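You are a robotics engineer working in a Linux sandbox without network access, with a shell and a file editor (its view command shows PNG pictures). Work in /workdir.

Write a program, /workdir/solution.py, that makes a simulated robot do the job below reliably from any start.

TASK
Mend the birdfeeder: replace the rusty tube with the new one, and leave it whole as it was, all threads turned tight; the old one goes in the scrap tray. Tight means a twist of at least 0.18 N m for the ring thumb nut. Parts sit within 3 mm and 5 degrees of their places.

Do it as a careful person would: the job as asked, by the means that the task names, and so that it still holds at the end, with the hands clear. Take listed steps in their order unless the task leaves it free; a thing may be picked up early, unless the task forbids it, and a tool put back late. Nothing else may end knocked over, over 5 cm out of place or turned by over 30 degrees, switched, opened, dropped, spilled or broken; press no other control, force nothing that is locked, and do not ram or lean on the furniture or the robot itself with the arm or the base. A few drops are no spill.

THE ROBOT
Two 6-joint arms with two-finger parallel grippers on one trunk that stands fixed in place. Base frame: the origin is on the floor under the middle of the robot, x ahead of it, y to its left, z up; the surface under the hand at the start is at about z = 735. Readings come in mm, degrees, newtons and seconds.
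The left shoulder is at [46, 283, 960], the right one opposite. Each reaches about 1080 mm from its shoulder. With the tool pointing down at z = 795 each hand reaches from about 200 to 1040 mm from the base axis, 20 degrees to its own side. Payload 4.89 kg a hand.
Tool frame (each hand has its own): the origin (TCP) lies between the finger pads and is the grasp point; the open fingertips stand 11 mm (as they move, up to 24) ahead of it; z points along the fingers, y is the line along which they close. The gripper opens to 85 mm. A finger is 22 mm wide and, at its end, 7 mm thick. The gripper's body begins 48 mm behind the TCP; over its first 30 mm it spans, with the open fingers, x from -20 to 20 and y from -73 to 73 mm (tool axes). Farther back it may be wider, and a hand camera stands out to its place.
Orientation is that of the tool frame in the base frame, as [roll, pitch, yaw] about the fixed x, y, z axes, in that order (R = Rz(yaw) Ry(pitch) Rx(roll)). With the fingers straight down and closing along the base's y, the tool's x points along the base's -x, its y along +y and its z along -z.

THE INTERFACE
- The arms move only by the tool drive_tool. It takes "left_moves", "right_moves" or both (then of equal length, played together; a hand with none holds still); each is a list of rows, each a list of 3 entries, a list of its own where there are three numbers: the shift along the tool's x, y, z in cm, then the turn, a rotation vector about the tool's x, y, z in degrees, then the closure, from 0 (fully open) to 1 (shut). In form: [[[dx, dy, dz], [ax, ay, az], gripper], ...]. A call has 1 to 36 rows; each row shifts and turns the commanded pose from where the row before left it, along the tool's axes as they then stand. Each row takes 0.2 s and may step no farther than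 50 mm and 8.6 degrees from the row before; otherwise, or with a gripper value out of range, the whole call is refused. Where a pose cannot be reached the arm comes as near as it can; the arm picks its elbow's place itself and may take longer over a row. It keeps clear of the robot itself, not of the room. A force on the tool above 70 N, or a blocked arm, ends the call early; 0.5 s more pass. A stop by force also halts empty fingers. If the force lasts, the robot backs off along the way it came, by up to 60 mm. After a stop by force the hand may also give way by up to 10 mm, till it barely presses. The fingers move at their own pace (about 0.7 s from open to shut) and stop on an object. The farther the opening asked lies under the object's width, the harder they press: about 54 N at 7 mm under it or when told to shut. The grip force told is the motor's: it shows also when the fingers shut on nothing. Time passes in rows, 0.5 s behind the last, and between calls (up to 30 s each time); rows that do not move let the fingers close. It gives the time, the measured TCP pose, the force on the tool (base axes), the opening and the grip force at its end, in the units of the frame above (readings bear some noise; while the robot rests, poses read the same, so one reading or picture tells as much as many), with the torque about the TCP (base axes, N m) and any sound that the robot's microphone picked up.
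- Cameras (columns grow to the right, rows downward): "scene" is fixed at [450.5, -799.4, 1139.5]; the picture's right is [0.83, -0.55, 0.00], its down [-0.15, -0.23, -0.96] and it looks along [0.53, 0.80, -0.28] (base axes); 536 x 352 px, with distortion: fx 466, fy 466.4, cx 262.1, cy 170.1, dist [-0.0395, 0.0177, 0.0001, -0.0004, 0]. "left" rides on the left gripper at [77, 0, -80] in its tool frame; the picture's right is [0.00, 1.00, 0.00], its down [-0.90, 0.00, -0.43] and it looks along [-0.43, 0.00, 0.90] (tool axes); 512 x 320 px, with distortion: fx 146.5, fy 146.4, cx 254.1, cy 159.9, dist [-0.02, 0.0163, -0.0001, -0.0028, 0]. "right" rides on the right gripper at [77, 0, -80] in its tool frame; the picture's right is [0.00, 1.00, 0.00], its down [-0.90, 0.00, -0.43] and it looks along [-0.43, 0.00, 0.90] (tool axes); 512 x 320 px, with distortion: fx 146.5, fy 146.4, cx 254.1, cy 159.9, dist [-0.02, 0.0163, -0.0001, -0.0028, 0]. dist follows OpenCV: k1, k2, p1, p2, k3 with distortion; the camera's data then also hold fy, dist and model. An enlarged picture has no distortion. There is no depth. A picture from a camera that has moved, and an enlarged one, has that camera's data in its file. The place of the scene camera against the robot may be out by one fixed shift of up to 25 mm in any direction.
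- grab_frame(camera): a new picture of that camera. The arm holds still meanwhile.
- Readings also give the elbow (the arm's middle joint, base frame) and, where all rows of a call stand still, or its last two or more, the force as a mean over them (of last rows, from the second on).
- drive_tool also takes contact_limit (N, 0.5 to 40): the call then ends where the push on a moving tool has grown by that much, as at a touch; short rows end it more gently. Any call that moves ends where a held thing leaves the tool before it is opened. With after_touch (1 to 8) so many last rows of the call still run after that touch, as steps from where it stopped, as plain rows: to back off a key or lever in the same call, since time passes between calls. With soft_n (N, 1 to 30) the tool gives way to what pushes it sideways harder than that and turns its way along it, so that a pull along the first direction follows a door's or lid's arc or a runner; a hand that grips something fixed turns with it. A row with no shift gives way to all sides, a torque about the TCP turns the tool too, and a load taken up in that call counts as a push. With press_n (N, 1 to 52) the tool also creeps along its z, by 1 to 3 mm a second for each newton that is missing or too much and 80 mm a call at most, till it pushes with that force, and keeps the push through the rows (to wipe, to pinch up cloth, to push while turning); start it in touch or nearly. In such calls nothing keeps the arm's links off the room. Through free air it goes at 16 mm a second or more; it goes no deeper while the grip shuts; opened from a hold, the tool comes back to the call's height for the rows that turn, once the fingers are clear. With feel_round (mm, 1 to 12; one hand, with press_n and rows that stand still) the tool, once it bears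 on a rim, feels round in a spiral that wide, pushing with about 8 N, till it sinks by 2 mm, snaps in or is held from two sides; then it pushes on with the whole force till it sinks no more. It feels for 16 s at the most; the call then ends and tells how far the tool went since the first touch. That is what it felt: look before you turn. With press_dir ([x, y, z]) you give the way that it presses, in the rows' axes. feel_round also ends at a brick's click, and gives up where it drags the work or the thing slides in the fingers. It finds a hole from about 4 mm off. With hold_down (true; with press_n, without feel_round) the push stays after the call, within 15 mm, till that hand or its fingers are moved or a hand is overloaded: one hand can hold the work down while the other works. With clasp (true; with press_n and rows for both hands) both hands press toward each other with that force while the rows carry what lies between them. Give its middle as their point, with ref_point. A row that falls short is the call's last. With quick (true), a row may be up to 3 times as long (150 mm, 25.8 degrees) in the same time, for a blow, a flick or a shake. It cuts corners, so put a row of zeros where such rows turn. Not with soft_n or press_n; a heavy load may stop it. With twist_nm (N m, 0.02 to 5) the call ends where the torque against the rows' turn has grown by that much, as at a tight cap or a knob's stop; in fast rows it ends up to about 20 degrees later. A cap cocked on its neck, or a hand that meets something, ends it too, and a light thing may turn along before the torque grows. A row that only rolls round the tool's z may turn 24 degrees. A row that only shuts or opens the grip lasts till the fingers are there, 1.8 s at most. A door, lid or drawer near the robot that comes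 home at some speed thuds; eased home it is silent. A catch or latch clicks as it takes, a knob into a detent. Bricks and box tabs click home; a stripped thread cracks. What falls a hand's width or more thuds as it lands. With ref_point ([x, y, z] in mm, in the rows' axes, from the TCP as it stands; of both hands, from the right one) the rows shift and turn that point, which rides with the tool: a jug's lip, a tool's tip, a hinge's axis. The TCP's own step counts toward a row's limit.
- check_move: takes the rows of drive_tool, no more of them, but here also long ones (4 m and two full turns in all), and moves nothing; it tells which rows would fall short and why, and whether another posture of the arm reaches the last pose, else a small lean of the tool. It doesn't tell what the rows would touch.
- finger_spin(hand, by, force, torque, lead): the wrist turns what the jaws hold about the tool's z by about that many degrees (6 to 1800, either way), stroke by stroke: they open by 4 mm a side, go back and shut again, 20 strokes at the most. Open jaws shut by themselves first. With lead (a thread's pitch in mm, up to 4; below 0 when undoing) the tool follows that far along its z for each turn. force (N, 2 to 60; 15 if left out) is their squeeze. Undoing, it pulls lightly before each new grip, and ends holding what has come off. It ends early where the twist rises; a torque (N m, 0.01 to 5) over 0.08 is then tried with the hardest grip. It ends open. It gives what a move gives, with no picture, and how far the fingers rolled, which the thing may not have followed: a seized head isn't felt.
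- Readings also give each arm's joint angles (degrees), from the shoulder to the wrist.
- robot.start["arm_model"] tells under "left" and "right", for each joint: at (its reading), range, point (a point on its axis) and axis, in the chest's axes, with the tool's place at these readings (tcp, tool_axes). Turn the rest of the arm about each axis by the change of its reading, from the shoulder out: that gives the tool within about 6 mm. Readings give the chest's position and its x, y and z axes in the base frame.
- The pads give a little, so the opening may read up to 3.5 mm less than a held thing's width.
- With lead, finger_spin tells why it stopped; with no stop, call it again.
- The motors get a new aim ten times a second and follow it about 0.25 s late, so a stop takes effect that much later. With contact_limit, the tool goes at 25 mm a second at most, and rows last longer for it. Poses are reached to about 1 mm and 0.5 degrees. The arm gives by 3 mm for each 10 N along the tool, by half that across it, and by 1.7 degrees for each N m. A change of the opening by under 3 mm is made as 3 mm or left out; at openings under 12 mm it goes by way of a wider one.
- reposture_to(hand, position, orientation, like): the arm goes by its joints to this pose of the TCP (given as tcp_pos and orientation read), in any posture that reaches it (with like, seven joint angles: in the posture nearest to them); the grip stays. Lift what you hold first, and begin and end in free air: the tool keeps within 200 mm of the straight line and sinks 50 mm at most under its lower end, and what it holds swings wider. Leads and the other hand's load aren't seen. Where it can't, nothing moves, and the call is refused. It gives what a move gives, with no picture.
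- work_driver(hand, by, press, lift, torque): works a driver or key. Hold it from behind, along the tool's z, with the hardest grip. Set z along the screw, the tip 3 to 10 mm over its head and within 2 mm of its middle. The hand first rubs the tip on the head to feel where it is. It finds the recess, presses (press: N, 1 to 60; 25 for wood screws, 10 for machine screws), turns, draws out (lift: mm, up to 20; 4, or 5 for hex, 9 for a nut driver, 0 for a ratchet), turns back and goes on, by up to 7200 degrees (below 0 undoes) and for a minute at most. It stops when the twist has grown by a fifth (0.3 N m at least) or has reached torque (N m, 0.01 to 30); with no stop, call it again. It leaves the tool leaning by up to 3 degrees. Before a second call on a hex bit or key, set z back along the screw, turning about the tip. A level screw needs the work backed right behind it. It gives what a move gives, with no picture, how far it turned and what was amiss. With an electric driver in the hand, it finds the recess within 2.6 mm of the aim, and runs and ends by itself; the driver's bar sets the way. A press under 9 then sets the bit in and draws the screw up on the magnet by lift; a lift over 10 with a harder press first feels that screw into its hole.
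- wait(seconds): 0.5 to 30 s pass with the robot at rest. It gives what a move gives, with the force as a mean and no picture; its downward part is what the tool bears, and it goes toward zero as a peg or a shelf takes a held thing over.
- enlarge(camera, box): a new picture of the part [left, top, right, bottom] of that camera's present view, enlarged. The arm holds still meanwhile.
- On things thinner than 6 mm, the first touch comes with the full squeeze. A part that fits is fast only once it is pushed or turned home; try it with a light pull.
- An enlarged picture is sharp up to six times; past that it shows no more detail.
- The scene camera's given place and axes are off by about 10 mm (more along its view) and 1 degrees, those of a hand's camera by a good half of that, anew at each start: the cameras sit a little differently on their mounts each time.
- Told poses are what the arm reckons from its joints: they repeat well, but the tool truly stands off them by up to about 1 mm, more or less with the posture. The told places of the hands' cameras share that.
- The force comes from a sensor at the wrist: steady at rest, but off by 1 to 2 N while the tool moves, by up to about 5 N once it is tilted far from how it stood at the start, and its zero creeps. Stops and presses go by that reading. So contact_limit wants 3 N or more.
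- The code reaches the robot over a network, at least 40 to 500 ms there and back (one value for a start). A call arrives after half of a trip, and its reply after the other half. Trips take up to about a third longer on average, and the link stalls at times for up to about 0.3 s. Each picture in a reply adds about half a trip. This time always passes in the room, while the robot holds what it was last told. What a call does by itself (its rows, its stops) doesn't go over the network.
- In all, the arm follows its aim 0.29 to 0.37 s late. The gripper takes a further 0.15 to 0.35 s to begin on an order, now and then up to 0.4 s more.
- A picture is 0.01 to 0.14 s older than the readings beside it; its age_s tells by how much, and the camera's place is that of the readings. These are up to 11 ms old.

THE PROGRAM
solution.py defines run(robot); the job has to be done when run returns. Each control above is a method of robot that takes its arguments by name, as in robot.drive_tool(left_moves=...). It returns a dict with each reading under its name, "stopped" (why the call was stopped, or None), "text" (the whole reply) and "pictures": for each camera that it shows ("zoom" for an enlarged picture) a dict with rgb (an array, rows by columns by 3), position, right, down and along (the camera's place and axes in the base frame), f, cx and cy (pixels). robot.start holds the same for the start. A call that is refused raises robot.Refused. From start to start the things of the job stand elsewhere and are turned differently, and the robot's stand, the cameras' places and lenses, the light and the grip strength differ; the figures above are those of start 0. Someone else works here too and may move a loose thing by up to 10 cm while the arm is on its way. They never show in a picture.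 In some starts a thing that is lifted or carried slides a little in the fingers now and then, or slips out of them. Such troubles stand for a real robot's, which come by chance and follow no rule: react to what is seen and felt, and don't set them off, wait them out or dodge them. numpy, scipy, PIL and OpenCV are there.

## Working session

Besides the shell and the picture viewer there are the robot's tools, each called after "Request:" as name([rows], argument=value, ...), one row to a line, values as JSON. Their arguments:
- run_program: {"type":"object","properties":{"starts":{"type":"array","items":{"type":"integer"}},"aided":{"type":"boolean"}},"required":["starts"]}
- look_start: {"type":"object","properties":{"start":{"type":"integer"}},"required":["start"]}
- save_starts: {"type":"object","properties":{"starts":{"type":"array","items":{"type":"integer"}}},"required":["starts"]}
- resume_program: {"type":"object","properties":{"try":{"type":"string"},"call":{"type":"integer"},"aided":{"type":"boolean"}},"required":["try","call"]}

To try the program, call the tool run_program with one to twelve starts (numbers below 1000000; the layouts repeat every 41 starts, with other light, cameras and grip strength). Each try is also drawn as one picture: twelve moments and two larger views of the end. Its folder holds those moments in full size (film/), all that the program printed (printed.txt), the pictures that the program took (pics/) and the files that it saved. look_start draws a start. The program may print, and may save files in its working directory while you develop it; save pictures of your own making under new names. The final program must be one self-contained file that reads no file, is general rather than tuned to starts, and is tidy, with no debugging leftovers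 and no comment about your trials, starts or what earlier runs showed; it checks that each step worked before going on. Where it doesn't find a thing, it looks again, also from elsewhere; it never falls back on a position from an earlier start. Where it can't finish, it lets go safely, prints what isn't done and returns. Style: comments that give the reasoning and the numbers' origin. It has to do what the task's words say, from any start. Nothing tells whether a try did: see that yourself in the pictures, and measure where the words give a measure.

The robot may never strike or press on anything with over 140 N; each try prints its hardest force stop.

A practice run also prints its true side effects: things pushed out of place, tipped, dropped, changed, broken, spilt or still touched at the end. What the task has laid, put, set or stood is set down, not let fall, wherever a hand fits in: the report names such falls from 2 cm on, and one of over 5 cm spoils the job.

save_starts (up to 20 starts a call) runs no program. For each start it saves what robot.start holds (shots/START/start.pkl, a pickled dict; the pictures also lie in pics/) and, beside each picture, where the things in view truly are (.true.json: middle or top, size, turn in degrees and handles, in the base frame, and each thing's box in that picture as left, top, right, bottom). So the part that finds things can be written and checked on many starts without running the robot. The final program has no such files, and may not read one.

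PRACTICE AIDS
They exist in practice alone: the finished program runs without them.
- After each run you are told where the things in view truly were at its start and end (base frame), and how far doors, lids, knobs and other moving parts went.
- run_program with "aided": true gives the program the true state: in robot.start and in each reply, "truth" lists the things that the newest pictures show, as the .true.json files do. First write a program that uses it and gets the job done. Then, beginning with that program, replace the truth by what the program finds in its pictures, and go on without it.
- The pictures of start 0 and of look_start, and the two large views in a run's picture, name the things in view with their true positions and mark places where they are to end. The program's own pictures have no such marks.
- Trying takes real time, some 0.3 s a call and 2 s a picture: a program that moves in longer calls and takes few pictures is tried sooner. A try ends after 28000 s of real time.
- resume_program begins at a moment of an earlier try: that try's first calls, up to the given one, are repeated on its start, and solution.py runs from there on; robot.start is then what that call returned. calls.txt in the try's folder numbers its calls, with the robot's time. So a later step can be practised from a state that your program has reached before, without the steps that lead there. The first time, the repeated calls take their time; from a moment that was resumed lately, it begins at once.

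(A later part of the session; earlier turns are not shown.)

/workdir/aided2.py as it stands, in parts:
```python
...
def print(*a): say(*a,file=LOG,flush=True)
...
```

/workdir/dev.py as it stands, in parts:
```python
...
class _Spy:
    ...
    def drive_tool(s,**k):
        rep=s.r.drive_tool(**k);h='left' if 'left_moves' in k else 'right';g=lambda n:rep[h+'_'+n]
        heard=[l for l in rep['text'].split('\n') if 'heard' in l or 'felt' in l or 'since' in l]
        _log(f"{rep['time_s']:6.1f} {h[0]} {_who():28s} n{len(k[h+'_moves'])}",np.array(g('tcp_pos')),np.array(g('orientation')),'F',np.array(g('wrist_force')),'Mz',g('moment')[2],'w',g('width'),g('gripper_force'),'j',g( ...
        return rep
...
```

View /workdir/v/a.png

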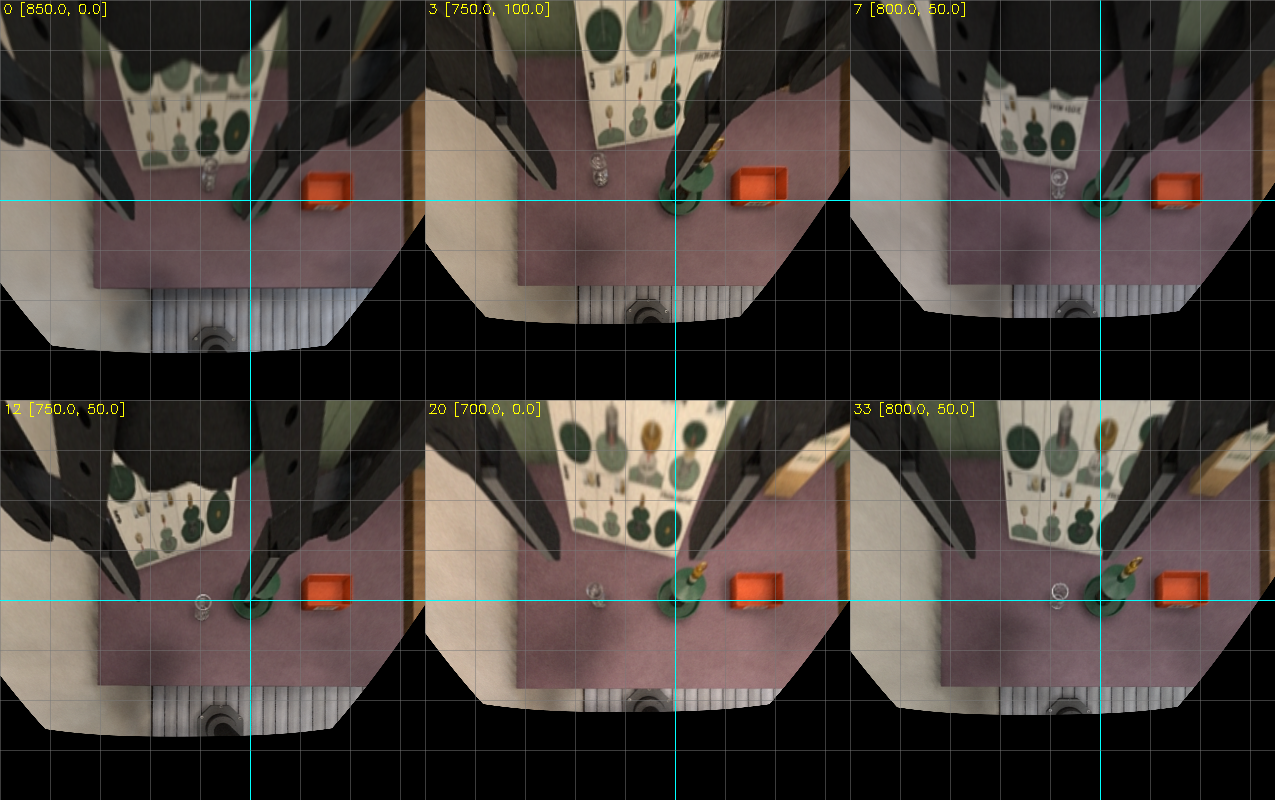

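```bash
cd /workdir; cat > lg.sh <<'E'
# usage: lg.sh run from to
awk -v a=$2 -v b=$3 '{ if ($1+0>0) t=$1+0; if (t>=a && t<=b) print }' runs/$1/log.txt | sed -E 's/ +/ /g; s/\(left hand\)|\(right hand\)//; s/the force on the tool changed.*/TOUCH/; s/true tilt/tt/; s/ring thumb nut/nut/; s/spacer bead/bead/; s/brass collar/collar/; s/\[ /[/g' | cut -c1-190
E
sh lg.sh 013_start2 336 700 | grep -v "rise<\|withdraw\|regrip\|threaded"
```

```text
 336.8 l travel<take n7 [848.6 100.2 907.3] [180. -0.4 165.1] F [-0.2 -0.2 -0.4] Mz 0.0 w 76.7 0.0 j -1.9 
 FIT v55+0 see_dish<take dish [849.1 100.7 735. ] tilt 0.0 yaw 0 match 0.99 err [0.1 0.7] tt 0 yaw -90.0
 338.7 l move<take n2 [849.4 100.8 853.8] [-180. -0.4 164.6] F [0. -0.2 0.1] Mz 0.0 w 76.7 0.1 j -2.5 
 FIT v56+0 see_dish<take dish [848.6 100.5 735. ] tilt 0.0 yaw 0 match 0.83 err [-0.4 0.5] tt 0 yaw -90.0
 340.3 l move<settle<take n1 [848.4 100.1 854.1] [-180. 0.3 165. ] F [0.1 -0.2 0.1] Mz -0.01 w 76.7 0.1 j -2.0 
 341.9 l probe<take n3 [848.5 100.3 842.1] [-180. 0.2 164.9] F [0.2 -0.1 0.5] Mz -0.01 w 76.7 0.1 j -2.1 
 344.4 l close<take n1 [848.9 100.7 841.9] [-180. 0.2 164.9] F [0.1 0.1 0.1] Mz 0.0 w 54.3 52.2 j -2.1 
 349.5 l travel<set_down<park n5 [741.4 -30.1 924.2] [-179.9 0.1 154.9] F [0. -0.3 -1.4] Mz -0.02 w 54.3 51.8 j -1.1 
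 351.1 l move<set_down<park n3 [741.5 -30.3 846. ] [-179.9 0.1 155. ] F [0. -0.3 -0.7] Mz 0.0 w 54.3 51.5 j -1.1 
 FIT v57+0 see_load<set_down<park collar [741.1 -30.8 815.7] tilt 0.1 yaw -10 match 0.78 err [-0.9 0.2 0.1] tt 0 yaw -100.0
 FIT v57+0 see_load<set_down<park collar [740.6 -30.5 816.3] tilt 1.2 yaw -10 match 0.78 err [-1.2 0.4 0.7] tt 0 yaw -100.0
 353.0 l move<set_down<park n1 [742.1 -29.4 845.2] [-179.9 0.1 155. ] F [-0.1 0.1 -0.8] Mz 0.0 w 54.3 51.3 j -1.1 
 358.0 l probe<set_down<park n24 [742.4 -29.6 765.8] [-180. 0.2 155. ] F [0.2 0.1 0.3] Mz 0.01 w 54.3 51.2 j -1.1 row 21 : TOUCH
 359.8 l open<set_down<park n1 [742.4 -29.6 765.7] [-180. 0.2 155. ] F [-0.1 0. 0.2] Mz 0.01 w 76.4 0.1 j -1.1 
 FIT v58+0 see<set_down<park collar [742.5 -30. 735. ] tilt 0.0 yaw -10 match 0.80 err [-0.5 -0. 0.4] tt 0 yaw -100.0
 367.6 l travel<retire<use n16 [431.1 381.2 1119.4] [180. 0.2 -165.3] F [-0.1 0.1 0.1] Mz -0.02 w 76.4 0.3 j -0.4 
 372.4 r travel<take n19 [822.5 85.9 911.4] [-179.9 34.8 -149.8] F [0.6 -0.3 0.2] Mz 0.06 w 76.4 0.2 j -4.9 
 FIT v59+0 see_dish<take dish [849.2 100. 735. ] tilt 0.0 yaw 0 match 0.98 err [0.2 -0. ] tt 0 yaw -90.0
 374.2 r move<take n2 [824. 84.7 845.5] [-180. 35. -149.8] F [0. 0.1 0.1] Mz -0.01 w 76.4 0.0 j -5.0 
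 FIT v60+0 see_dish<take dish [849.2 99.8 735. ] tilt 0.0 yaw 0 match 0.91 err [0.2 -0.2] tt 0 yaw -90.0
 375.9 r move<settle<take n1 [823.9 84.6 845.4] [-179.9 35. -149.8] F [0.4 -0.1 0.5] Mz 0.02 w 76.4 0.2 j -5.0 
 378.6 r probe<take n9 [845.3 97.3 809.9] [-179.9 34.9 -150.3] F [-0.3 -0.5 0. ] Mz 0.01 w 76.4 0.0 j -4.4 
 381.1 r close<take n1 [845.6 97.5 809.9] [-179.9 34.8 -150.3] F [0.2 -0.4 -0.2] Mz 0.04 w 53.7 51.9 j -4.4 
 386.9 r travel<scrap n9 [868.9 -210.5 956.2] [179.5 34.9 -170.9] F [0.5 -0.1 -0.5] Mz 0.01 w 53.7 51.7 j -3.9 
 FIT v61+0 see<scrap scrap tray [874.9 -190.1 735. ] tilt 0.0 yaw -0 match 0.89 err [-0.1 -0.1] tt 0 yaw -90.0
 388.6 r travel<set_down<scrap n1 [871.1 -190.6 956.4] [-180. 35. -170.6] F [0.4 -0.3 0.1] Mz 0.03 w 53.7 52.1 j -2.7 
 390.2 r move<set_down<scrap n3 [870.6 -191.2 882. ] [-180. 34.9 -170.2] F [0.5 -0.1 0.4] Mz 0.02 w 53.7 51.7 j -3.1 
 FIT v62+0 see_load<set_down<scrap rusty tube [876.2 -190.8 818.1] tilt 0.1 yaw -20 match 0.89 err [0.1 0.2 0.1] tt 1 yaw -111.0
 FIT v62+0 see_load<set_down<scrap rusty tube [876.3 -190.8 818. ] tilt 0.4 yaw -20 match 0.85 err [0.1 0.2 -0. ] tt 1 yaw -111.0
 392.1 r move<set_down<scrap n1 [869.3 -190.4 882.9] [-180. 34.8 -170.2] F [0.1 0. 0.1] Mz 0.01 w 53.7 52.3 j -3.0 
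 397.3 r probe<set_down<scrap n24 [869.3 -190. 802.8] [-179.9 34.9 -170.2] F [0.7 0.1 2. ] Mz 0.01 w 53.7 51.8 j -3.0 row 22 : TOUCH
 398.9 r open<set_down<scrap n1 [869.3 -190. 802.8] [-180. 34.9 -170.2] F [0.6 0.3 1.4] Mz -0.01 w 75.9 0.0 j -3.0 
 FIT v63+0 see<set_down<scrap rusty tube [873.1 -190.9 739. ] tilt 0.0 yaw -20 match 0.44 err [-1.9 -0.9 0. ] tt 0 yaw -111.0
 406.6 r travel<retire<use n15 [430.2 -379.7 1120.3] [179.8 0. 165. ] F [0.2 -0.5 0.1] Mz 0.0 w 75.9 0.1 j 0.0 
 410.4 l travel<take n14 [830.4 272.2 910.7] [179.9 34.3 177.4] F [0.3 -1.3 0.7] Mz 0.08 w 76.4 0.1 j -1.6 
 FIT v64+0 see<take new tube [859. 270.4 734.4] tilt 0.3 yaw 0 match 1.24 err [-0.8 0.4 -0.6] tt 0 yaw -18.0
 412.6 l move<take n3 [829.8 272. 833.2] [180. 34.5 177.4] F [0.5 -1.8 0.6] Mz 0.15 w 76.4 0.0 j -1.5 
 FIT v65+0 see<take new tube [859.7 270.5 734.4] tilt 0.3 yaw 0 match 1.15 err [-0.1 0.5 -0.6] tt 0 yaw -18.0
 414.3 l move<settle<take n1 [829.8 272.1 833.3] [180. 34.5 177.4] F [0.6 -1.9 0.2] Mz 0.15 w 76.4 0.0 j -1.5 
 415.4 l move<settle<take n1 [830.5 272.5 834.2] [179.7 34.9 177.3] F [0.4 -1.1 0.7] Mz 0.08 w 76.4 0.0 j -1.6 
 418.2 l probe<take n9 [855.4 270.2 797.7] [179.7 34.9 177.3] F [0.7 -1.2 0.7] Mz 0.1 w 76.4 0.1 j -1.5 
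 FIT v66+0 see<take new tube [860.2 270.5 734.4] tilt 0.3 yaw 0 match 0.68 err [0.4 0.5 -0.6] tt 0 yaw -18.0
 421.2 l close<take n1 [856.1 270.4 798.7] [179.7 34.8 177.6] F [0.8 -1.9 2.8] Mz 0.12 w 53.7 52.9 j -1.2 
 426.5 l travel<put_on n5 [845.1 100.4 958.4] [180. 35.3 167.7] F [0.3 -1.6 0. ] Mz 0.11 w 53.7 51.7 j 0.8 
 FIT v67+0 see_dish<centre<put_on dish [848.5 100.1 735. ] tilt 0.0 yaw 0 match 1.00 err [-0.5 0.1] tt 0 yaw -90.0
 FIT v68+0 see_load<centre<put_on new tube [848. 99.2 894.8] tilt 0.2 yaw -10 match 0.78 err [-1.1 0.3 -0.2] tt 1 yaw -28.0
 FIT v68+0 see_load<centre<put_on new tube [848.3 99.2 894.9] tilt 0.6 yaw -10 match 0.80 err [-1.1 0.2 -0.1] tt 1 yaw -28.0
 428.9 l move<settle<centre n1 [845.6 101.2 957.5] [-179.9 35.3 167.7] F [0.3 -1.3 0.3] Mz 0.09 w 53.7 52.3 j 0.7 
 435.1 l probe<lower<put_on n26 [845.7 101.6 826.6] [180. 35.3 167.7] F [0.6 -1. 0.3] Mz 0.08 w 53.7 51.8 j 0.7 
 FIT v69+0 see_dish<centre<put_on dish [848.3 100.4 735. ] tilt 0.0 yaw 0 match 0.98 err [-0.7 0.4] tt 0 yaw -90.0
 FIT v70+0 see_load<centre<put_on new tube [848.8 100.4 763.5] tilt 0.2 yaw -10 match 0.79 err [-1.4 0.4 0.5] tt 1 yaw -28.0
 FIT v70+0 see_load<centre<put_on new tube [848.7 100.4 763.7] tilt 0.6 yaw -10 match 0.81 err [-1.7 0.4 0.7] tt 1 yaw -28.0
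 437.5 l move<settle<centre n1 [845.4 102.4 824.8] [-179.9 35.4 167.7] F [0.2 -1.3 0.2] Mz 0.09 w 53.7 52.5 j 0.6 
 438.7 l move<settle<centre n1 [844.7 101.8 824.9] [-180. 34.7 167.7] F [0.7 -1.4 0.5] Mz 0.1 w 53.7 52.2 j 0.7 
 439.9 l move<settle<centre n1 [845.3 101.3 825.3] [-180. 34.8 167.7] F [0.4 -1.1 -0.1] Mz 0.07 w 53.7 51.9 j 0.7 
 443.0 l probe<lower<put_on n12 [845.1 101.8 809.7] [179.9 34.8 167.7] F [0.8 -1. 1. ] Mz 0.07 w 53.7 51.9 j 0.6 row 11 : TOUCH
 444.6 l open<put_on n1 [845.1 101.8 809.7] [-180. 34.8 167.7] F [0.5 -1.5 0.3] Mz 0.11 w 75.9 0.1 j 0.6 
 FIT v71+0 see_dish<sits<put_on dish [848.2 100.3 735. ] tilt 0.0 yaw 0 match 0.92 err [-0.8 0.3] tt 0 yaw -90.0
 FIT v72+0 sits<put_on new tube [847.4 100.7 746.2] tilt 0.0 yaw 0 match 1.24 err [-1.6 0.7 0.2] tt 0 yaw -28.0
 450.8 l travel<take n6 [741.7 -30.4 908. ] [179.9 0.2 152.7] F [-0.1 -0.4 -0.5] Mz 0.0 w 75.9 0.0 j -3.3 
 FIT v73+0 see<take collar [742.6 -29.9 735. ] tilt 0.0 yaw -10 match 0.88 err [-0.4 0.1 0.4] tt 0 yaw -100.0
 453.0 l move<take n4 [743.1 -30.1 778. ] [179.9 0.2 152.7] F [-0.3 -0.1 -0.1] Mz 0.0 w 75.9 0.1 j -3.3 
 FIT v74+0 see<take collar [742.5 -30. 735. ] tilt 0.0 yaw -10 match 0.76 err [-0.5 -0. 0.4] tt 0 yaw -100.0
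 454.8 l move<settle<take n1 [742.9 -30.1 778. ] [179.9 0.3 152.7] F [-0.4 -0.1 0.2] Mz 0.0 w 75.9 0.2 j -3.3 
 456.3 l probe<take n3 [743. -29.9 764.9] [-179.7 0. 152.3] F [-0.1 -0.2 0.2] Mz -0.01 w 75.9 0.1 j -3.8 
 FIT v75+0 see<take collar [742.7 -30. 735. ] tilt 0.0 yaw -10 match 0.76 err [-0.3 -0. 0.4] tt 0 yaw -100.0
 459.4 l close<take n1 [743. -30. 765.3] [-179.8 0. 152.3] F [-0.1 -0.2 0.2] Mz -0.01 w 54.8 52.3 j -3.8 
 464.6 l travel<put_on n5 [848.9 100.2 923.7] [-179.8 0.1 162. ] F [-0.5 -0.6 -1. ] Mz -0.01 w 54.8 52.2 j -5.0 
 FIT v76+0 see_dish<centre<put_on dish [849.1 100.8 735. ] tilt 0.0 yaw 0 match 0.84 err [0.1 0.8] tt 0 yaw -90.0
 FIT v77+0 see_load<centre<put_on collar [848.2 100.4 893.5] tilt 0.2 yaw -0 match 0.89 err [-0.8 0.4 -0.1] tt 0 yaw -91.0
 FIT v77+0 see_load<centre<put_on collar [847.9 100.5 893.9] tilt 0.3 yaw -0 match 0.89 err [-1.1 0.5 0.3] tt 0 yaw -91.0
 466.8 l move<settle<centre n1 [849.6 100.9 923.1] [-179.8 0.1 162. ] F [-0.4 -0.2 -0.8] Mz -0.02 w 54.8 52.0 j -5.1 
 473.5 l probe<lower<put_on n31 [850.2 100.3 841.5] [179.9 -0.3 162. ] F [-0.6 0.5 0.6] Mz -0.01 w 54.8 52.2 j -4.9 row 29 : TOUCH
 475.7 l open<put_on n1 [850.2 100.2 841.5] [179.9 -0.3 162. ] F [-0.3 0.2 0.3] Mz 0.0 w 76.7 0.1 j -4.9 
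 FIT v78+0 see_dish<sits<put_on dish [849. 100.6 735. ] tilt 0.0 yaw 0 match 0.93 err [0. 0.6] tt 0 yaw -90.0
 FIT v79+0 sits<put_on collar [849.4 100.3 811.7] tilt 0.0 yaw 0 match 0.84 err [-0.6 0.3 1.1] tt 0 yaw -91.0
 482.6 l travel<take n7 [716.9 282. 913.9] [-180. 0.3 178.5] F [0.1 -0.1 0. ] Mz -0.01 w 45.6 0.1 j -1.2 
 FIT v80+0 see<take roof [718.1 282.1 735. ] tilt 0.0 yaw 10 match 1.00 err [0.1 0.1 -0.5] tt 0 yaw -80.0
 484.9 l move<take n4 [718.1 281.9 795.5] [179.9 0.1 178.5] F [-0.1 0.2 0.2] Mz 0.0 w 45.6 0.1 j -1.2 
 FIT v81+0 see<take roof [717.6 281.9 735. ] tilt 0.0 yaw 10 match 0.99 err [-0.4 -0.1 -0.5] tt 0 yaw -80.0
 486.6 l move<settle<take n1 [717.3 281.4 795.2] [179.9 0.2 178.5] F [0.2 0.1 0.1] Mz -0.01 w 45.6 0.0 j -1.1 
 488.4 l probe<take n4 [717.5 281.6 775.8] [179.9 0.2 178.5] F [0.2 0.2 0.2] Mz 0.0 w 45.6 0.0 j -1.1 
 FIT v82+0 see<take roof [717.7 282. 735. ] tilt 0.0 yaw 10 match 1.00 err [-0.3 -0. -0.5] tt 0 yaw -80.0
 490.9 l close<take n1 [717.4 281.5 776. ] [180. 0. 178.5] F [-0.5 -0.5 0.5] Mz -0.01 w 23.5 52.7 j -1.1 
 497.4 l travel<put_on n7 [849. 101. 935.2] [-179.9 0.1 168.2] F [0.2 0.4 -1.3] Mz 0.01 w 23.5 52.8 j 1.2 
 FIT v83+0 see_dish<centre<put_on dish [848.8 100.7 735. ] tilt 0.0 yaw 0 match 0.54 err [-0.2 0.7] tt 0 yaw -90.0
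 FIT v84+0 see_load<centre<put_on roof [849. 100.7 894.7] tilt 0.1 yaw -0 match 0.59 err [-1.1 0.8 0.2] tt 0 yaw -90.0
 FIT v84+0 see_load<centre<put_on roof [848.9 100.7 894.6] tilt 0.2 yaw 0 match 0.59 err [-1.1 0.8 0.1] tt 0 yaw -90.0
 500.5 l move<settle<centre n1 [849.1 100.7 934.5] [-179.9 0.1 168.2] F [0.1 0.5 -1.3] Mz 0.01 w 23.5 53.1 j 1.2 
 506.0 l probe<lower<put_on n26 [848.5 101. 871.1] [-179.9 0.1 168.2] F [-0.3 0.3 -0.2] Mz 0.0 w 23.5 52.6 j 1.2 row 23 : TOUCH
 507.6 l open<put_on n1 [848.5 101. 871.1] [-179.9 0.1 168.2] F [-0.2 -0.3 -0.2] Mz 0.0 w 45.9 0.0 j 1.2 
 FIT v85+0 see_dish<sits<put_on dish [848.8 100.8 735. ] tilt 0.0 yaw 0 match 0.64 err [-0.2 0.8] tt 0 yaw -90.0
 FIT v86+0 sits<put_on roof [848.7 101. 830.6] tilt 0.0 yaw 0 match 0.46 err [-0.3 1. 1.1] tt 0 yaw -90.0
 512.2 l travel<take n5 [706.2 149.6 915.6] [-179.8 -0.1 163. ] F [0. 0.1 0. ] Mz 0.01 w 45.9 0.1 j -5.4 
 FIT v87+0 see<take bead [706.3 149.9 735. ] tilt 0.0 yaw 0 match 1.00 err [-0.7 0.9 0. ] tt 0 yaw -90.0
 514.5 l move<take n4 [705.9 150.5 781.3] [179.8 -0.2 163. ] F [0.2 0.2 0.2] Mz 0.01 w 45.9 0.0 j -5.3 
 FIT v88+0 see<take bead [706.4 149.6 735. ] tilt 0.0 yaw 0 match 1.00 err [-0.6 0.6 0. ] tt 0 yaw -90.0
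 516.2 l move<settle<take n1 [706.5 149.7 781.2] [179.8 -0.2 163. ] F [0. 0.2 0.5] Mz 0.01 w 45.9 0.0 j -5.3 
 518.1 l probe<take n5 [706.3 149.8 760.9] [179.8 -0.2 163. ] F [0.3 0.2 0.4] Mz -0.01 w 45.9 0.1 j -5.3 
 FIT v89+0 see<take bead [706.1 149.5 735. ] tilt 0.0 yaw 0 match 0.99 err [-0.9 0.5 0. ] tt 0 yaw -90.0
 521.1 l close<take n1 [706.3 149.8 760.9] [179.8 -0.2 162.9] F [0. 0.1 0.3] Mz 0.01 w 21.9 52.6 j -5.4 
 526.3 l travel<put_on n5 [848.7 100.1 919. ] [179.8 -0.2 162.8] F [-0.2 0.1 0.1] Mz 0.0 w 21.9 52.8 j -4.1 
 FIT v90+0 see_dish<centre<put_on dish [849.1 100.6 735. ] tilt 0.0 yaw 0 match 0.69 err [0.1 0.6] tt 0 yaw -90.0
 FIT v91+0 see_load<centre<put_on bead [848.1 100.2 893.6] tilt 0.2 yaw -0 match 0.97 err [-0.9 0.2 0.6] tt 0 yaw -90.0
 FIT v91+0 see_load<centre<put_on bead [848.3 100.1 893.5] tilt 0.8 yaw -0 match 0.97 err [-0.8 0.1 0.5] tt 0 yaw -90.0
 528.6 l move<settle<centre n1 [849.6 100. 919. ] [179.8 -0.2 162.9] F [0.2 0.4 0. ] Mz 0.0 w 21.9 52.7 j -4.1 
 533.3 l probe<lower<put_on n20 [849.6 100.3 884.9] [179.8 -0.2 162.9] F [-0.2 -0.1 1. ] Mz 0.0 w 21.9 52.5 j -4.1 row 19 : TOUCH
 535.1 l open<put_on n1 [849.5 100.2 884.9] [179.8 -0.2 162.9] F [-0.2 -0.1 0.3] Mz -0.01 w 43.5 0.2 j -4.1 
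 FIT v92+0 see_dish<sits<put_on dish [849. 100.6 735. ] tilt 0.0 yaw 0 match 0.65 err [-0. 0.6] tt 0 yaw -90.0
 FIT v93+0 sits<put_on bead [849.2 100.3 859.5] tilt 0.0 yaw 0 match 1.00 err [-0.8 0.3 0.5] tt 0 yaw -90.0
 539.7 l travel<take n5 [694.4 55.1 916.4] [180. 0.1 160.2] F [0.1 0.6 -0.2] Mz 0.01 w 40.8 0.1 j -0.5 
 FIT v94+0 see<take nut [694.3 54.5 735. ] tilt 0.0 yaw 159 match 0.94 err [-0.7 0.5 0.1] tt 0 yaw 160.0
 542.0 l move<take n4 [694.2 55. 808.1] [-179.9 0. 159.7] F [0.3 0.2 0.2] Mz 0.0 w 40.8 0.1 j -1.0 
 FIT v95+0 see<take nut [694.1 54.3 735. ] tilt 0.0 yaw 160 match 0.96 err [-0.9 0.3 0.1] tt 0 yaw 160.0
 543.7 l move<settle<take n1 [694.1 55. 808. ] [-179.9 0. 159.7] F [0.1 0.4 0.2] Mz 0.0 w 40.8 0.1 j -1.0 
 545.9 l probe<take n6 [694.1 54.1 777.6] [-179.9 0. 160.2] F [0. 0.3 0.2] Mz 0.02 w 40.8 0.1 j -0.4 
 FIT v96+0 see<take nut [694.2 54. 735. ] tilt 0.0 yaw 160 match 0.91 err [-0.8 0. 0.1] tt 0 yaw 160.0
 548.3 l close<take n1 [694.1 54.2 777.5] [-179.9 0. 160.2] F [0.2 0.3 0. ] Mz 0.02 w 5.9 52.0 j -0.4 
 555.5 l travel<put_on n15 [849.3 101.3 935.6] [-180. -0.2 -90.1] F [0. 0. -1.5] Mz 0.0 w 5.9 51.5 j 102.8 
 FIT v97+0 see_dish<centre<put_on dish [849.1 100.4 735. ] tilt 0.0 yaw 0 match 0.62 err [0.1 0.4] tt 0 yaw -90.0
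 FIT v98+0 see_load<centre<put_on nut [848.9 101.2 892.8] tilt 0.2 yaw -90 match 0.94 err [-0.1 0.3 -0.1] tt 0 yaw -90.0
 FIT v98+0 see_load<centre<put_on nut [848.9 99.5 897.4] tilt 5.6 yaw -90 match 0.91 err [-0.1 -3.4 4.4] tt 0 yaw -90.0
 557.8 l move<settle<centre n1 [849.6 100. 936.2] [-180. -0.2 -90.2] F [0. 0.2 -0.7] Mz -0.01 w 5.9 51.7 j 102.7 
 560.5 l probe<lower<put_on n10 [849.4 100.1 923.6] [-180. 0. -90.2] F [1. -0.4 0.4] Mz 0.0 w 5.9 51.8 j 102.8 row 9 : TOUCH
 565.0 l twist<screw_on<put_on n12 [850. 100.5 922.1] [-179.9 -0.1 6.8] F [4. 0.9 -0.1] Mz 0.04 w 5.9 51.6 j -160.2 
 578.5 l twist<screw_on<put_on n8 [849.8 100.7 921.6] [-180. -0.3 7.2] F [6.7 -1.3 0.1] Mz 0.04 w 5.9 52.5 j -159.8 
 592.2 l twist<screw_on<put_on n8 [849.7 100.3 920.8] [-180. -0.2 7. ] F [5.3 -1.6 -0.1] Mz 0.04 w 5.9 52.0 j -160.0 
 603.9 l twist<screw_on<put_on n8 [849.7 100.6 920. ] [180. -0.1 7.1] F [5.1 -1.9 -0.3] Mz 0.05 w 5.9 51.4 j -159.9 
 615.5 l twist<screw_on<put_on n8 [849.4 100.3 918.1] [179.9 0. 7.2] F [3.7 1.1 0.2] Mz 0.03 w 5.9 51.6 j -159.8 
 633.5 l twist<screw_on<put_on n31 [850. 100.3 917.4] [179.9 -0.2 7. ] F [4. -1.1 0.2] Mz 0.04 w 5.9 51.6 j -160.1 
 650.6 l twist<screw_on<put_on n31 [849.7 100.4 915.6] [179.9 0.1 6.9] F [2.9 -2.8 0.4] Mz 0.05 w 5.9 52.2 j -160.1 
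 664.3 l twist<screw_on<put_on n31 [849. 100.2 917. ] [180. 0. 69.5] F [0.2 0.7 -0.1] Mz -0.1 w 5.9 52.6 j -97.5 row 21 : the torque grew by the amount asked; the commanded pose is now the m
 665.5 l tighten<screw_on<put_on n1 [849. 100.2 917. ] [180. 0. 68.1] F [0. 0.1 -0.2] Mz 0.15 w 5.9 51.7 j -98.9 
 666.7 l tighten<screw_on<put_on n1 [849. 100.2 917. ] [-180. 0. 66.1] F [0.4 0.3 -0.3] Mz 0.17 w 5.9 51.7 j -100.9 
 667.8 l tighten<screw_on<put_on n1 [849. 100.2 917. ] [-180. 0. 64.] F [0. 0.1 -0.1] Mz 0.17 w 5.9 52.5 j -103.0 
 669.0 l tighten<screw_on<put_on n1 [849. 100.2 917. ] [180. 0. 62.2] F [0.4 0.9 -0.1] Mz 0.19 w 5.9 51.7 j -104.8 
 670.2 l tighten<screw_on<put_on n1 [849. 100.2 917. ] [-180. 0.1 60. ] F [-1.1 -1. 0.6] Mz 0.15 w 5.9 51.9 j -107.0 
 671.4 l tighten<screw_on<put_on n1 [849. 100.2 917. ] [-180. 0.1 58.3] F [-0.9 -0.5 0.6] Mz 0.22 w 5.9 51.9 j -108.7 
 672.5 l tighten<screw_on<put_on n1 [849. 100.1 917. ] [-180. 0. 56.3] F [1.2 1.2 -0.2] Mz 0.38 w 5.9 51.8 j -110.7 
 674.1 l tighten<screw_on<put_on n3 [849. 100.2 917. ] [180. 0.1 56.1] F [-1. -1. 0.9] Mz 0.15 w 5.9 51.4 j -110.9 
 675.3 l tighten<screw_on<put_on n1 [849. 100.2 916.9] [180. 0.1 54.4] F [-1.2 -1.4 0.6] Mz 0.37 w 5.9 51.4 j -112.6 
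 676.8 l tighten<screw_on<put_on n3 [849. 100.1 916.9] [180. 0.1 54.1] F [2. 1.4 -0.4] Mz 0.36 w 5.9 51.5 j -112.9 
 678.6 l open<screw_on<put_on n1 [849. 100.1 917. ] [180. 0.1 53.5] F [0.7 0.2 -0.3] Mz 0.01 w 40.0 0.0 j -113.5 
 FIT v106+0 see_dish<sits<screw_on dish [848.8 100.2 735. ] tilt 0.0 yaw 0 match 0.69 err [-0.2 0.2] tt 0 yaw -91.0
 FIT v107+0 sits<screw_on<put_on nut [849. 100.2 873. ] tilt 0.0 yaw 54 match 0.96 err [-0. 0.2 0.1] tt 0 yaw -126.0
 686.7 l travel<retire<leave n23 [428.8 379.2 1119.4] [-179.9 0.2 -164.9] F [0.7 0.2 -0.6] Mz 0.02 w 40.0 0.1 j 0.3 
```

```bash
cd /workdir; tail -24 runs/013_start2/calls.txt | cut -c1-150
cat > solution.py <<'E'
import numpy as np
def run(robot):
    def d(rows,tag,**k):
        r=robot.drive_tool(left_moves=rows,**k)
        print(tag,'j',r['left_joint angles'][6],'Mz',r['left_moment'][2],'w',r['left_width'],(r['stopped'] or '')[:22],[l for l in r['text'].split('\n') if 'heard' in l])
        return r
    z=[0,0,0]
    def regrip():
        robot.drive_tool(left_moves=[[z,z,0.75]]);d([[z,z,1]],'  grip')
    for tq in (0.1,0.15,0.2,0.27,0.35):
        regrip();d([[z,[0,0,1],1]]*36,f'tighten {tq}',twist_nm=tq)
    for tq in (0.4,0.35,0.3,0.25,0.2,0.15):
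        regrip();r=d([[z,[0,0,-0.5],1]]*6,f'undo {tq}',twist_nm=tq)
    regrip()
    for i in range(14): d([[z,[0,0,-1.5],1]],'back')
E
```

```text
366 641.0 s drive_tool
367 643.0 s drive_tool
368 650.6 s drive_tool
369 652.3 s drive_tool
370 654.9 s drive_tool
371 655.2 s enlarge
372 656.6 s drive_tool
373 658.6 s drive_tool
374 664.3 s drive_tool
375 665.5 s drive_tool
376 666.7 s drive_tool
377 667.8 s drive_tool
378 669.0 s drive_tool
379 670.2 s drive_tool
380 671.4 s drive_tool
381 672.5 s drive_tool
382 674.1 s drive_tool
383 675.3 s drive_tool
384 676.8 s drive_tool
385 678.6 s drive_tool
386 680.2 s drive_tool
387 680.5 s enlarge
388 681.0 s enlarge
389 686.7 s drive_tool
```

Request:
resume_program(try="013_start2", call=374)

```text
start 2: the program ran to its end; ended at 749 s after 49 calls; force stops 0; side effects: nf nut is still touched; picture: runs/014_start2/film.png
truly, at the start (base frame, mm): new tube middle [860.0, 270.0, 771.0], turned -18.0 degrees; feeder roof middle [850.0, 100.0, 844.0], turned -90.0 degrees; spacer bead middle [850.0, 100.0, 866.0], turned -90.0 degrees; ring thumb nut middle [850.0, 100.0, 893.0], turned -90.0 degrees; rusty tube middle [850.0, 100.0, 782.0], turned -90.0 degrees; scrap top [875.0, -190.0, 739.0], turned -90.0 degrees
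truly, at the end (base frame, mm): new tube middle [849.0, 100.0, 782.0], turned -28.0 degrees; feeder roof middle [849.0, 100.0, 844.0], turned -90.0 degrees; spacer bead middle [849.0, 100.0, 866.0], turned -89.0 degrees; ring thumb nut middle [849.0, 100.0, 893.0], turned -84.0 degrees; rusty tube middle [875.0, -190.0, 775.0], turned -111.0 degrees; scrap top [875.0, -190.0, 739.0], turned -90.0 degrees; birdfeeder dish middle [849.0, 100.0, 809.0], turned -90.0 degrees; scrap tray middle [875.0, -190.0, 752.0], turned -90.0 degrees; leaflet middle [1132.0, 394.0, 868.0], turned -105.0 degrees
  grip j -97.4 Mz 0.0 w 5.9  []
tighten 0.1 j -97.9 Mz -0.1 w 5.9 stopped in row 3 (left []
  grip j -97.8 Mz 0.0 w 5.9  []
tighten 0.15 j -100.5 Mz -0.02 w 5.9 stopped in row 4 (left []
  grip j -100.5 Mz 0.0 w 5.9  []
tighten 0.2 j -103.1 Mz -0.02 w 5.9 stopped in row 4 (left []
  grip j -103.0 Mz 0.02 w 5.9  []
tighten 0.27 j -106.3 Mz 0.02 w 5.9 stopped in row 5 (left []
  grip j -106.2 Mz 0.02 w 5.9  []
tighten 0.35 j -110.2 Mz 0.05 w 5.9 stopped in row 6 (left []
  grip j -110.0 Mz 0.05 w 5.9  []
undo 0.4 j -107.5 Mz -0.16 w 5.9  []
  grip j -107.5 Mz -0.03 w 5.9  []
undo 0.35 j -104.5 Mz -0.09 w 5.9  []
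  grip j -104.4 Mz -0.02 w 5.9  []
undo 0.3 j -101.5 Mz -0.14 w 5.9  []
  grip j -101.4 Mz -0.03 w 5.9  []
undo 0.25 j -98.5 Mz -0.07 w 5.9  []
  grip j -98.2 Mz 0.01 w 5.9  []
undo 0.2 j -95.3 Mz -0.06 w 5.9  []
  grip j -95.3 Mz 0.0 w 5.9  []
undo 0.15 j -92.1 Mz 0.0 w 5.9  []
  grip j -92.1 Mz 0.01 w 5.9  []
back j -90.7 Mz -0.03 w 5.9  []
back j -89.2 Mz -0.03 w 5.9  []
back j -87.7 Mz -0.01 w 5.9  []
back j -86.2 Mz -0.03 w 5.9  []
back j -84.6 Mz -0.03 w 5.9  []
back j -83.2 Mz -0.02 w 5.9  []
back j -81.6 Mz -0.02 w 5.9  []
back j -80.2 Mz -0.01 w 5.9  []
back j -78.6 Mz -0.03 w 5.9  []
back j -77.1 Mz -0.04 w 5.9  []
back j -75.6 Mz -0.03 w 5.9  []
back j -74.2 Mz -0.02 w 5.9  []
back j -72.7 Mz -0.03 w 5.9  []
back j -71.2 Mz -0.02 w 5.9  []
```

```bash
cd /workdir; for s in 5 8 12; do ls runs/012_start$s | grep -v pkl | tr '\n' ' '; tail -4 runs/012_start$s/printed.txt | cut -c1-300; done; sh lg.sh 013_start1 0 800 | grep -v "rise<\|withdraw\|regrip\|threaded\|see_dish\|calibrate\|settle\|twist\|tighten" | grep "FIT\|lost\|find\|TOUCH\|heard" | cut -c1-150 | awk 'NR<75'
```

```text
calls.txt film film.png log.txt pics printed.txt solution.py LOST park_collar
calls.txt film film.png log.txt pics printed.txt solution.py LOST over_roof
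calls.txt film film.png log.txt pics printed.txt solution.py LOST over_collar
 FIT v2+0 survey<prepare feeder [848.7 103.2 735. ] tilt 0.0 yaw 0 match 0.92 err [-1.3 3.2] tt 0 yaw -90.0
 FIT v2+0 survey<prepare scrap tray [873.7 -195.1 735. ] tilt 0.0 yaw 1 match 0.92 
 FIT v4+0 survey<prepare feeder [850.1 103.1 735. ] tilt 0.0 yaw 0 match 0.94 err [0.1 3.1] tt 0 yaw -90.0
 FIT v4+0 survey<prepare scrap tray [873.7 -185.4 735. ] tilt 0.0 yaw -0 match 0.87 err [-1.3 4.6] tt 0 yaw -90.0
 FIT v18+3 examine<find<prepare new tube [829.4 329.2 735. ] tilt 0.0 yaw 0 match 0.14 err [7.4 18.2 0. ] tt 0 yaw 136.0
 FIT v18+3 examine<find<prepare new tube [822. 310.8 806.4] tilt 179.5 yaw 135 match 0.50 err [-0.3 -0.4 -0.6] tt 0 yaw 136.0
 FIT v23+0 see<take nut [849.8 98.9 873. ] tilt 0.0 yaw 1 match 0.45 err [-0.2 -1.1 0.1] tt 0 yaw -90.0
 FIT v25+0 see<take nut [849.9 99.1 873. ] tilt 0.0 yaw 0 match 0.42 err [-0.1 -0.9 0.1] tt 0 yaw -90.0
 FIT v26+3 examine<find<lost nut [849.9 99.2 873. ] tilt 0.0 yaw 91 match 0.87 err [-0.1 -0.8 0.1] tt 0 yaw -90.0
 FIT v31+0 see<take nut [849.6 98.9 873. ] tilt 0.0 yaw 90 match 0.98 err [-0.4 -1.1 0.1] tt 0 yaw -90.0
 FIT v33+0 see<take nut [849.6 98.8 873. ] tilt 0.0 yaw 89 match 0.95 err [-0.4 -1.2 0.1] tt 0 yaw -90.0
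 FIT v41+0 see_load<set_down<park nut [694.7 138.1 811.5] tilt 0.1 yaw 170 match 0.92 err [-0.4 -0.8 0.6] tt 0 yaw 170.0
 FIT v41+0 see_load<set_down<park nut [695. 138.1 810.4] tilt 1.7 yaw 170 match 0.89 err [0.6 -0.9 -0.5] tt 0 yaw 170.0
 233.2 l probe<set_down<park n24 [694.5 138.2 781.7] [-180. 0.1 170.1] F [-1. -0.1 0.8] Mz 0.0 w 5.9 41.5 j 2.9 row 22 : TOUCH
 FIT v42+0 see<set_down<park nut [694.6 138.3 735. ] tilt 0.0 yaw 170 match 0.87 err [-0.4 -0.7 0.1] tt 0 yaw 170.0
 FIT v45+0 see_load<set_down<park bead [706.1 54.2 815. ] tilt 0.2 yaw -0 match 1.00 err [-0.9 -0.8 -0. ] tt 0 yaw -90.0
 FIT v45+0 see_load<set_down<park bead [706.3 54.2 814.9] tilt 1.0 yaw -0 match 1.00 err [-0.9 -0.8 -0.1] tt 0 yaw -90.0
 258.1 l probe<set_down<park n24 [706.4 54. 761.2] [179.9 0.1 165.1] F [-0.6 -0.5 0.7] Mz -0.01 w 22.1 41.6 j 4.3 row 22 : TOUCH
 FIT v46+0 see<set_down<park bead [706.4 53.9 735. ] tilt 0.0 yaw 0 match 1.00 err [-0.6 -1.1 0. ] tt 0 yaw -90.0
 FIT v49+0 see_load<set_down<park roof [682.5 269.8 816. ] tilt 0.1 yaw 10 match 1.00 err [-0.5 -1.2 0.5] tt 0 yaw -80.0
 FIT v49+0 see_load<set_down<park roof [682.5 269.8 816.1] tilt 0.3 yaw 10 match 1.00 err [-0.5 -1.2 0.6] tt 0 yaw -80.0
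 283.5 l probe<set_down<park n24 [682. 271.1 776.1] [180. 0.1 175.4] F [-0.5 -0.7 -0.6] Mz 0.0 w 24.1 41.9 j -3.3 row 21 : TOUCH
 FIT v50+0 see<set_down<park roof [682.6 270.8 735. ] tilt 0.0 yaw 10 match 1.00 err [-0.4 -0.2 -0.5] tt 0 yaw -80.0
 FIT v54+3 examine<find collar [753.4 -42.3 735. ] tilt 0.0 yaw 0 match 0.85 err [-0.6 -0.3 0.4] tt 0 yaw -109.0
 FIT v58+0 see<take collar [753.5 -42.4 735. ] tilt 0.0 yaw 0 match 0.88 err [-0.5 -0.4 0.4] tt 0 yaw -109.0
 FIT v59+0 see<take collar [753.5 -42.7 735. ] tilt 0.0 yaw 0 match 0.79 err [-0.5 -0.7 0.4] tt 0 yaw -109.0
 FIT v60+0 see<take collar [753.6 -42.6 735. ] tilt 0.0 yaw 0 match 0.82 err [-0.4 -0.6 0.4] tt 0 yaw -109.0
 FIT v62+3 examine<find collar [754.6 -31.6 735. ] tilt 0.0 yaw 0 match 0.86 err [-0.4 -0.6 0.4] tt 0 yaw -109.0
 FIT v66+0 see<take collar [754.3 -31.5 735. ] tilt 0.0 yaw 0 match 0.88 err [-0.7 -0.5 0.4] tt 0 yaw -109.0
 FIT v67+0 see<take collar [754.6 -31.7 735. ] tilt 0.0 yaw 0 match 0.88 err [-0.4 -0.7 0.4] tt 0 yaw -109.0
 FIT v68+0 see<take collar [754.5 -31.8 735. ] tilt 0.0 yaw 0 match 0.82 err [-0.5 -0.8 0.4] tt 0 yaw -109.0
 FIT v69+0 see_load<set_down<park collar [754.1 -42.5 814.9] tilt 0.0 yaw 10 match 0.77 err [-0.9 -1.5 0.3] tt 0 yaw -99.0
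 FIT v69+0 see_load<set_down<park collar [753.7 -42.3 815.4] tilt 0.8 yaw 10 match 0.79 err [-1.2 -1.3 0.8] tt 0 yaw -99.0
 364.2 l probe<set_down<park n24 [754.4 -42.1 766.1] [-180. -0.1 159.7] F [-0.8 -0.8 0.5] Mz -0.01 w 54.1 41.3 j 4.1 row 22 : TOUCH
 FIT v70+0 see<set_down<park collar [754.3 -42. 735. ] tilt 0.0 yaw 10 match 0.76 err [-0.7 -1. 0.4] tt 0 yaw -99.0
 FIT v73+0 see<scrap scrap tray [874.3 -189.3 735. ] tilt 0.0 yaw -0 match 0.90 err [-0.7 0.7] tt 0 yaw -90.0
 FIT v74+0 see_load<set_down<scrap rusty tube [875.3 -188.5 818.4] tilt 0.1 yaw -20 match 0.85 err [0.3 0.5 -0.6] tt 0 yaw -110.0
 FIT v74+0 see_load<set_down<scrap rusty tube [875.8 -188.4 818.2] tilt 1.0 yaw -20 match 0.88 err [0.2 0.5 -0.8] tt 0 yaw -110.0
 400.7 r probe<set_down<scrap n24 [869.3 -190.6 802.7] [179.9 35. -169.9] F [2.3 -2.1 3. ] Mz 0.21 w 53.1 42.1 j -3.4 row 22 : TOUCH
 FIT v75+0 see<set_down<scrap rusty tube [872.7 -189.1 739. ] tilt 0.0 yaw -20 match 0.69 err [-1.3 -0.1 0. ] tt 0 yaw -110.0
 FIT v76+0 see<take new tube [821.2 310.6 734.4] tilt 0.5 yaw 135 match 1.16 err [-0.5 -0.2 -0.6] tt 0 yaw 136.0
 FIT v77+0 see<take new tube [821.7 310.3 734.4] tilt 0.5 yaw 135 match 1.20 err [-0. -0.5 -0.6] tt 0 yaw 136.0
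 FIT v78+0 see<take new tube [822.3 310.2 734.4] tilt 0.5 yaw 135 match 0.72 err [0.6 -0.7 -0.6] tt 0 yaw 136.0
 FIT v80+0 see_load<centre<put_on new tube [848.5 99.6 893.2] tilt 0.1 yaw 120 match 0.79 err [-1.4 -0.4 0.2] tt 0 yaw 121.0
 FIT v80+0 see_load<centre<put_on new tube [848.6 99.5 893.4] tilt 0.5 yaw 120 match 0.83 err [-1.7 -0.4 0.4] tt 0 yaw 121.0
 FIT v82+0 see_load<centre<put_on new tube [848.6 99.3 763.1] tilt 0.0 yaw 120 match 0.88 err [-1.3 -0.7 0.1] tt 0 yaw 121.0
 FIT v82+0 see_load<centre<put_on new tube [848.9 99.4 763.2] tilt 0.3 yaw 120 match 0.90 err [-1.3 -0.6 0.2] tt 0 yaw 121.0
 438.9 l probe<lower<put_on n12 [844.4 100.3 809.1] [180. 35. 162.8] F [1. -0.8 0.6] Mz 0.04 w 54.1 41.5 j -4.0 row 11 : TOUCH
 FIT v84+0 sits<put_on new tube [848.3 98.7 745.9] tilt 0.0 yaw 0 match 1.28 err [-0.7 -0.3 -0.1] tt 0 yaw 122.0
 FIT v85+0 see<take collar [754.1 -42.1 735. ] tilt 0.0 yaw 10 match 0.87 err [-0.9 -1.1 0.4] tt 0 yaw -99.0
 FIT v86+0 see<take collar [754.5 -42.4 735. ] tilt 0.0 yaw 10 match 0.76 err [-0.5 -1.4 0.4] tt 0 yaw -99.0
 FIT v87+0 see<take collar [754.6 -42.1 735. ] tilt 0.0 yaw 10 match 0.79 err [-0.4 -1.1 0.4] tt 0 yaw -99.0
 FIT v89+3 examine<find collar [754.2 -42.2 735. ] tilt 0.0 yaw 0 match 0.81 err [-0.8 -0.2 0.4] tt 0 yaw -100.0
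 FIT v89+3 examine<find collar [753.5 -41.8 735.5] tilt 2.4 yaw 0 match 0.82 err [-1.1 -0. 0.9] tt 0 yaw -100.0
 FIT v93+0 see<take collar [753.9 -42.4 735. ] tilt 0.0 yaw 0 match 0.84 err [-1.1 -0.4 0.4] tt 0 yaw -100.0
 FIT v94+0 see<take collar [753.9 -42.4 735. ] tilt 0.0 yaw 0 match 0.00 err [-1.1 -0.4 0.4] tt 0 yaw -100.0
 FIT v96+3 examine<find<lost collar [680.4 -13.4 735. ] tilt 0.0 yaw 0 match 0.88 err [-0.6 -0.4 0.4] tt 0 yaw -100.0
 FIT v100+0 see<take collar [680.3 -13.3 735. ] tilt 0.0 yaw 0 match 0.88 err [-0.7 -0.3 0.4] tt 0 yaw -100.0
 FIT v101+0 see<take collar [680.3 -13.7 735. ] tilt 0.0 yaw 0 match 0.80 err [-0.7 -0.7 0.4] tt 0 yaw -100.0
 FIT v102+0 see<take collar [680.4 -13.9 735. ] tilt 0.0 yaw 0 match 0.78 err [-0.6 -0.9 0.4] tt 0 yaw -100.0
 FIT v104+0 see_load<centre<put_on collar [847.1 98.7 894.8] tilt 0.4 yaw 50 match 0.87 err [-0.9 -0.2 0.2] tt 0 yaw -50.0
 FIT v104+0 see_load<centre<put_on collar [847.3 98.7 894.6] tilt 0.7 yaw 50 match 0.89 err [-0.9 -0.2 0. ] tt 0 yaw -50.0
 510.6 l probe<lower<put_on n31 [850.2 98.8 841.7] [179.9 -0.3 170. ] F [-1.1 -0.8 0.2] Mz 0.0 w 54.8 41.3 j 3.1 row 30 : TOUCH
 FIT v106+0 sits<put_on collar [849.3 98.7 811.6] tilt 0.0 yaw 0 match 0.75 err [-0.7 -1.3 1. ] tt 0 yaw -50.0
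 FIT v107+0 see<take roof [682.5 270.8 735. ] tilt 0.0 yaw 10 match 1.00 err [-0.5 -0.2 -0.5] tt 0 yaw -80.0
 FIT v108+0 see<take roof [682.5 270.8 735. ] tilt 0.0 yaw 10 match 1.00 err [-0.5 -0.2 -0.5] tt 0 yaw -80.0
 FIT v109+0 see<take roof [682.6 270.8 735. ] tilt 0.0 yaw 10 match 1.00 err [-0.4 -0.2 -0.5] tt 0 yaw -80.0
 FIT v111+0 see_load<centre<put_on roof [849.3 98.5 893.9] tilt 0.2 yaw -0 match 0.59 err [-0.7 -0.6 0.4] tt 0 yaw -90.0
 FIT v111+0 see_load<centre<put_on roof [849.3 98.5 894. ] tilt 0.2 yaw 0 match 0.59 err [-0.7 -0.6 0.5] tt 0 yaw -90.0
 538.2 l probe<lower<put_on n26 [850.4 98.8 870.7] [179.8 0.1 166.3] F [-0.9 -0.7 0.2] Mz 0.0 w 24.1 41.9 j -0.5 row 24 : TOUCH
 FIT v113+0 sits<put_on roof [849.5 98.9 830.6] tilt 0.0 yaw 0 match 0.46 err [-0.5 -1.1 1.1] tt 0 yaw -90.0
 FIT v114+0 see<take bead [706. 53.8 735. ] tilt 0.0 yaw 0 match 1.00 err [-1. -1.2 0. ] tt 0 yaw -90.0
 FIT v115+0 see<take bead [706.5 54. 735. ] tilt 0.0 yaw 0 match 1.00 err [-0.5 -1. 0. ] tt 0 yaw -90.0
 FIT v116+0 see<take bead [706.9 53.9 735. ] tilt 0.0 yaw 0 match 1.00 err [-0.1 -1.1 0. ] tt 0 yaw -90.0
```

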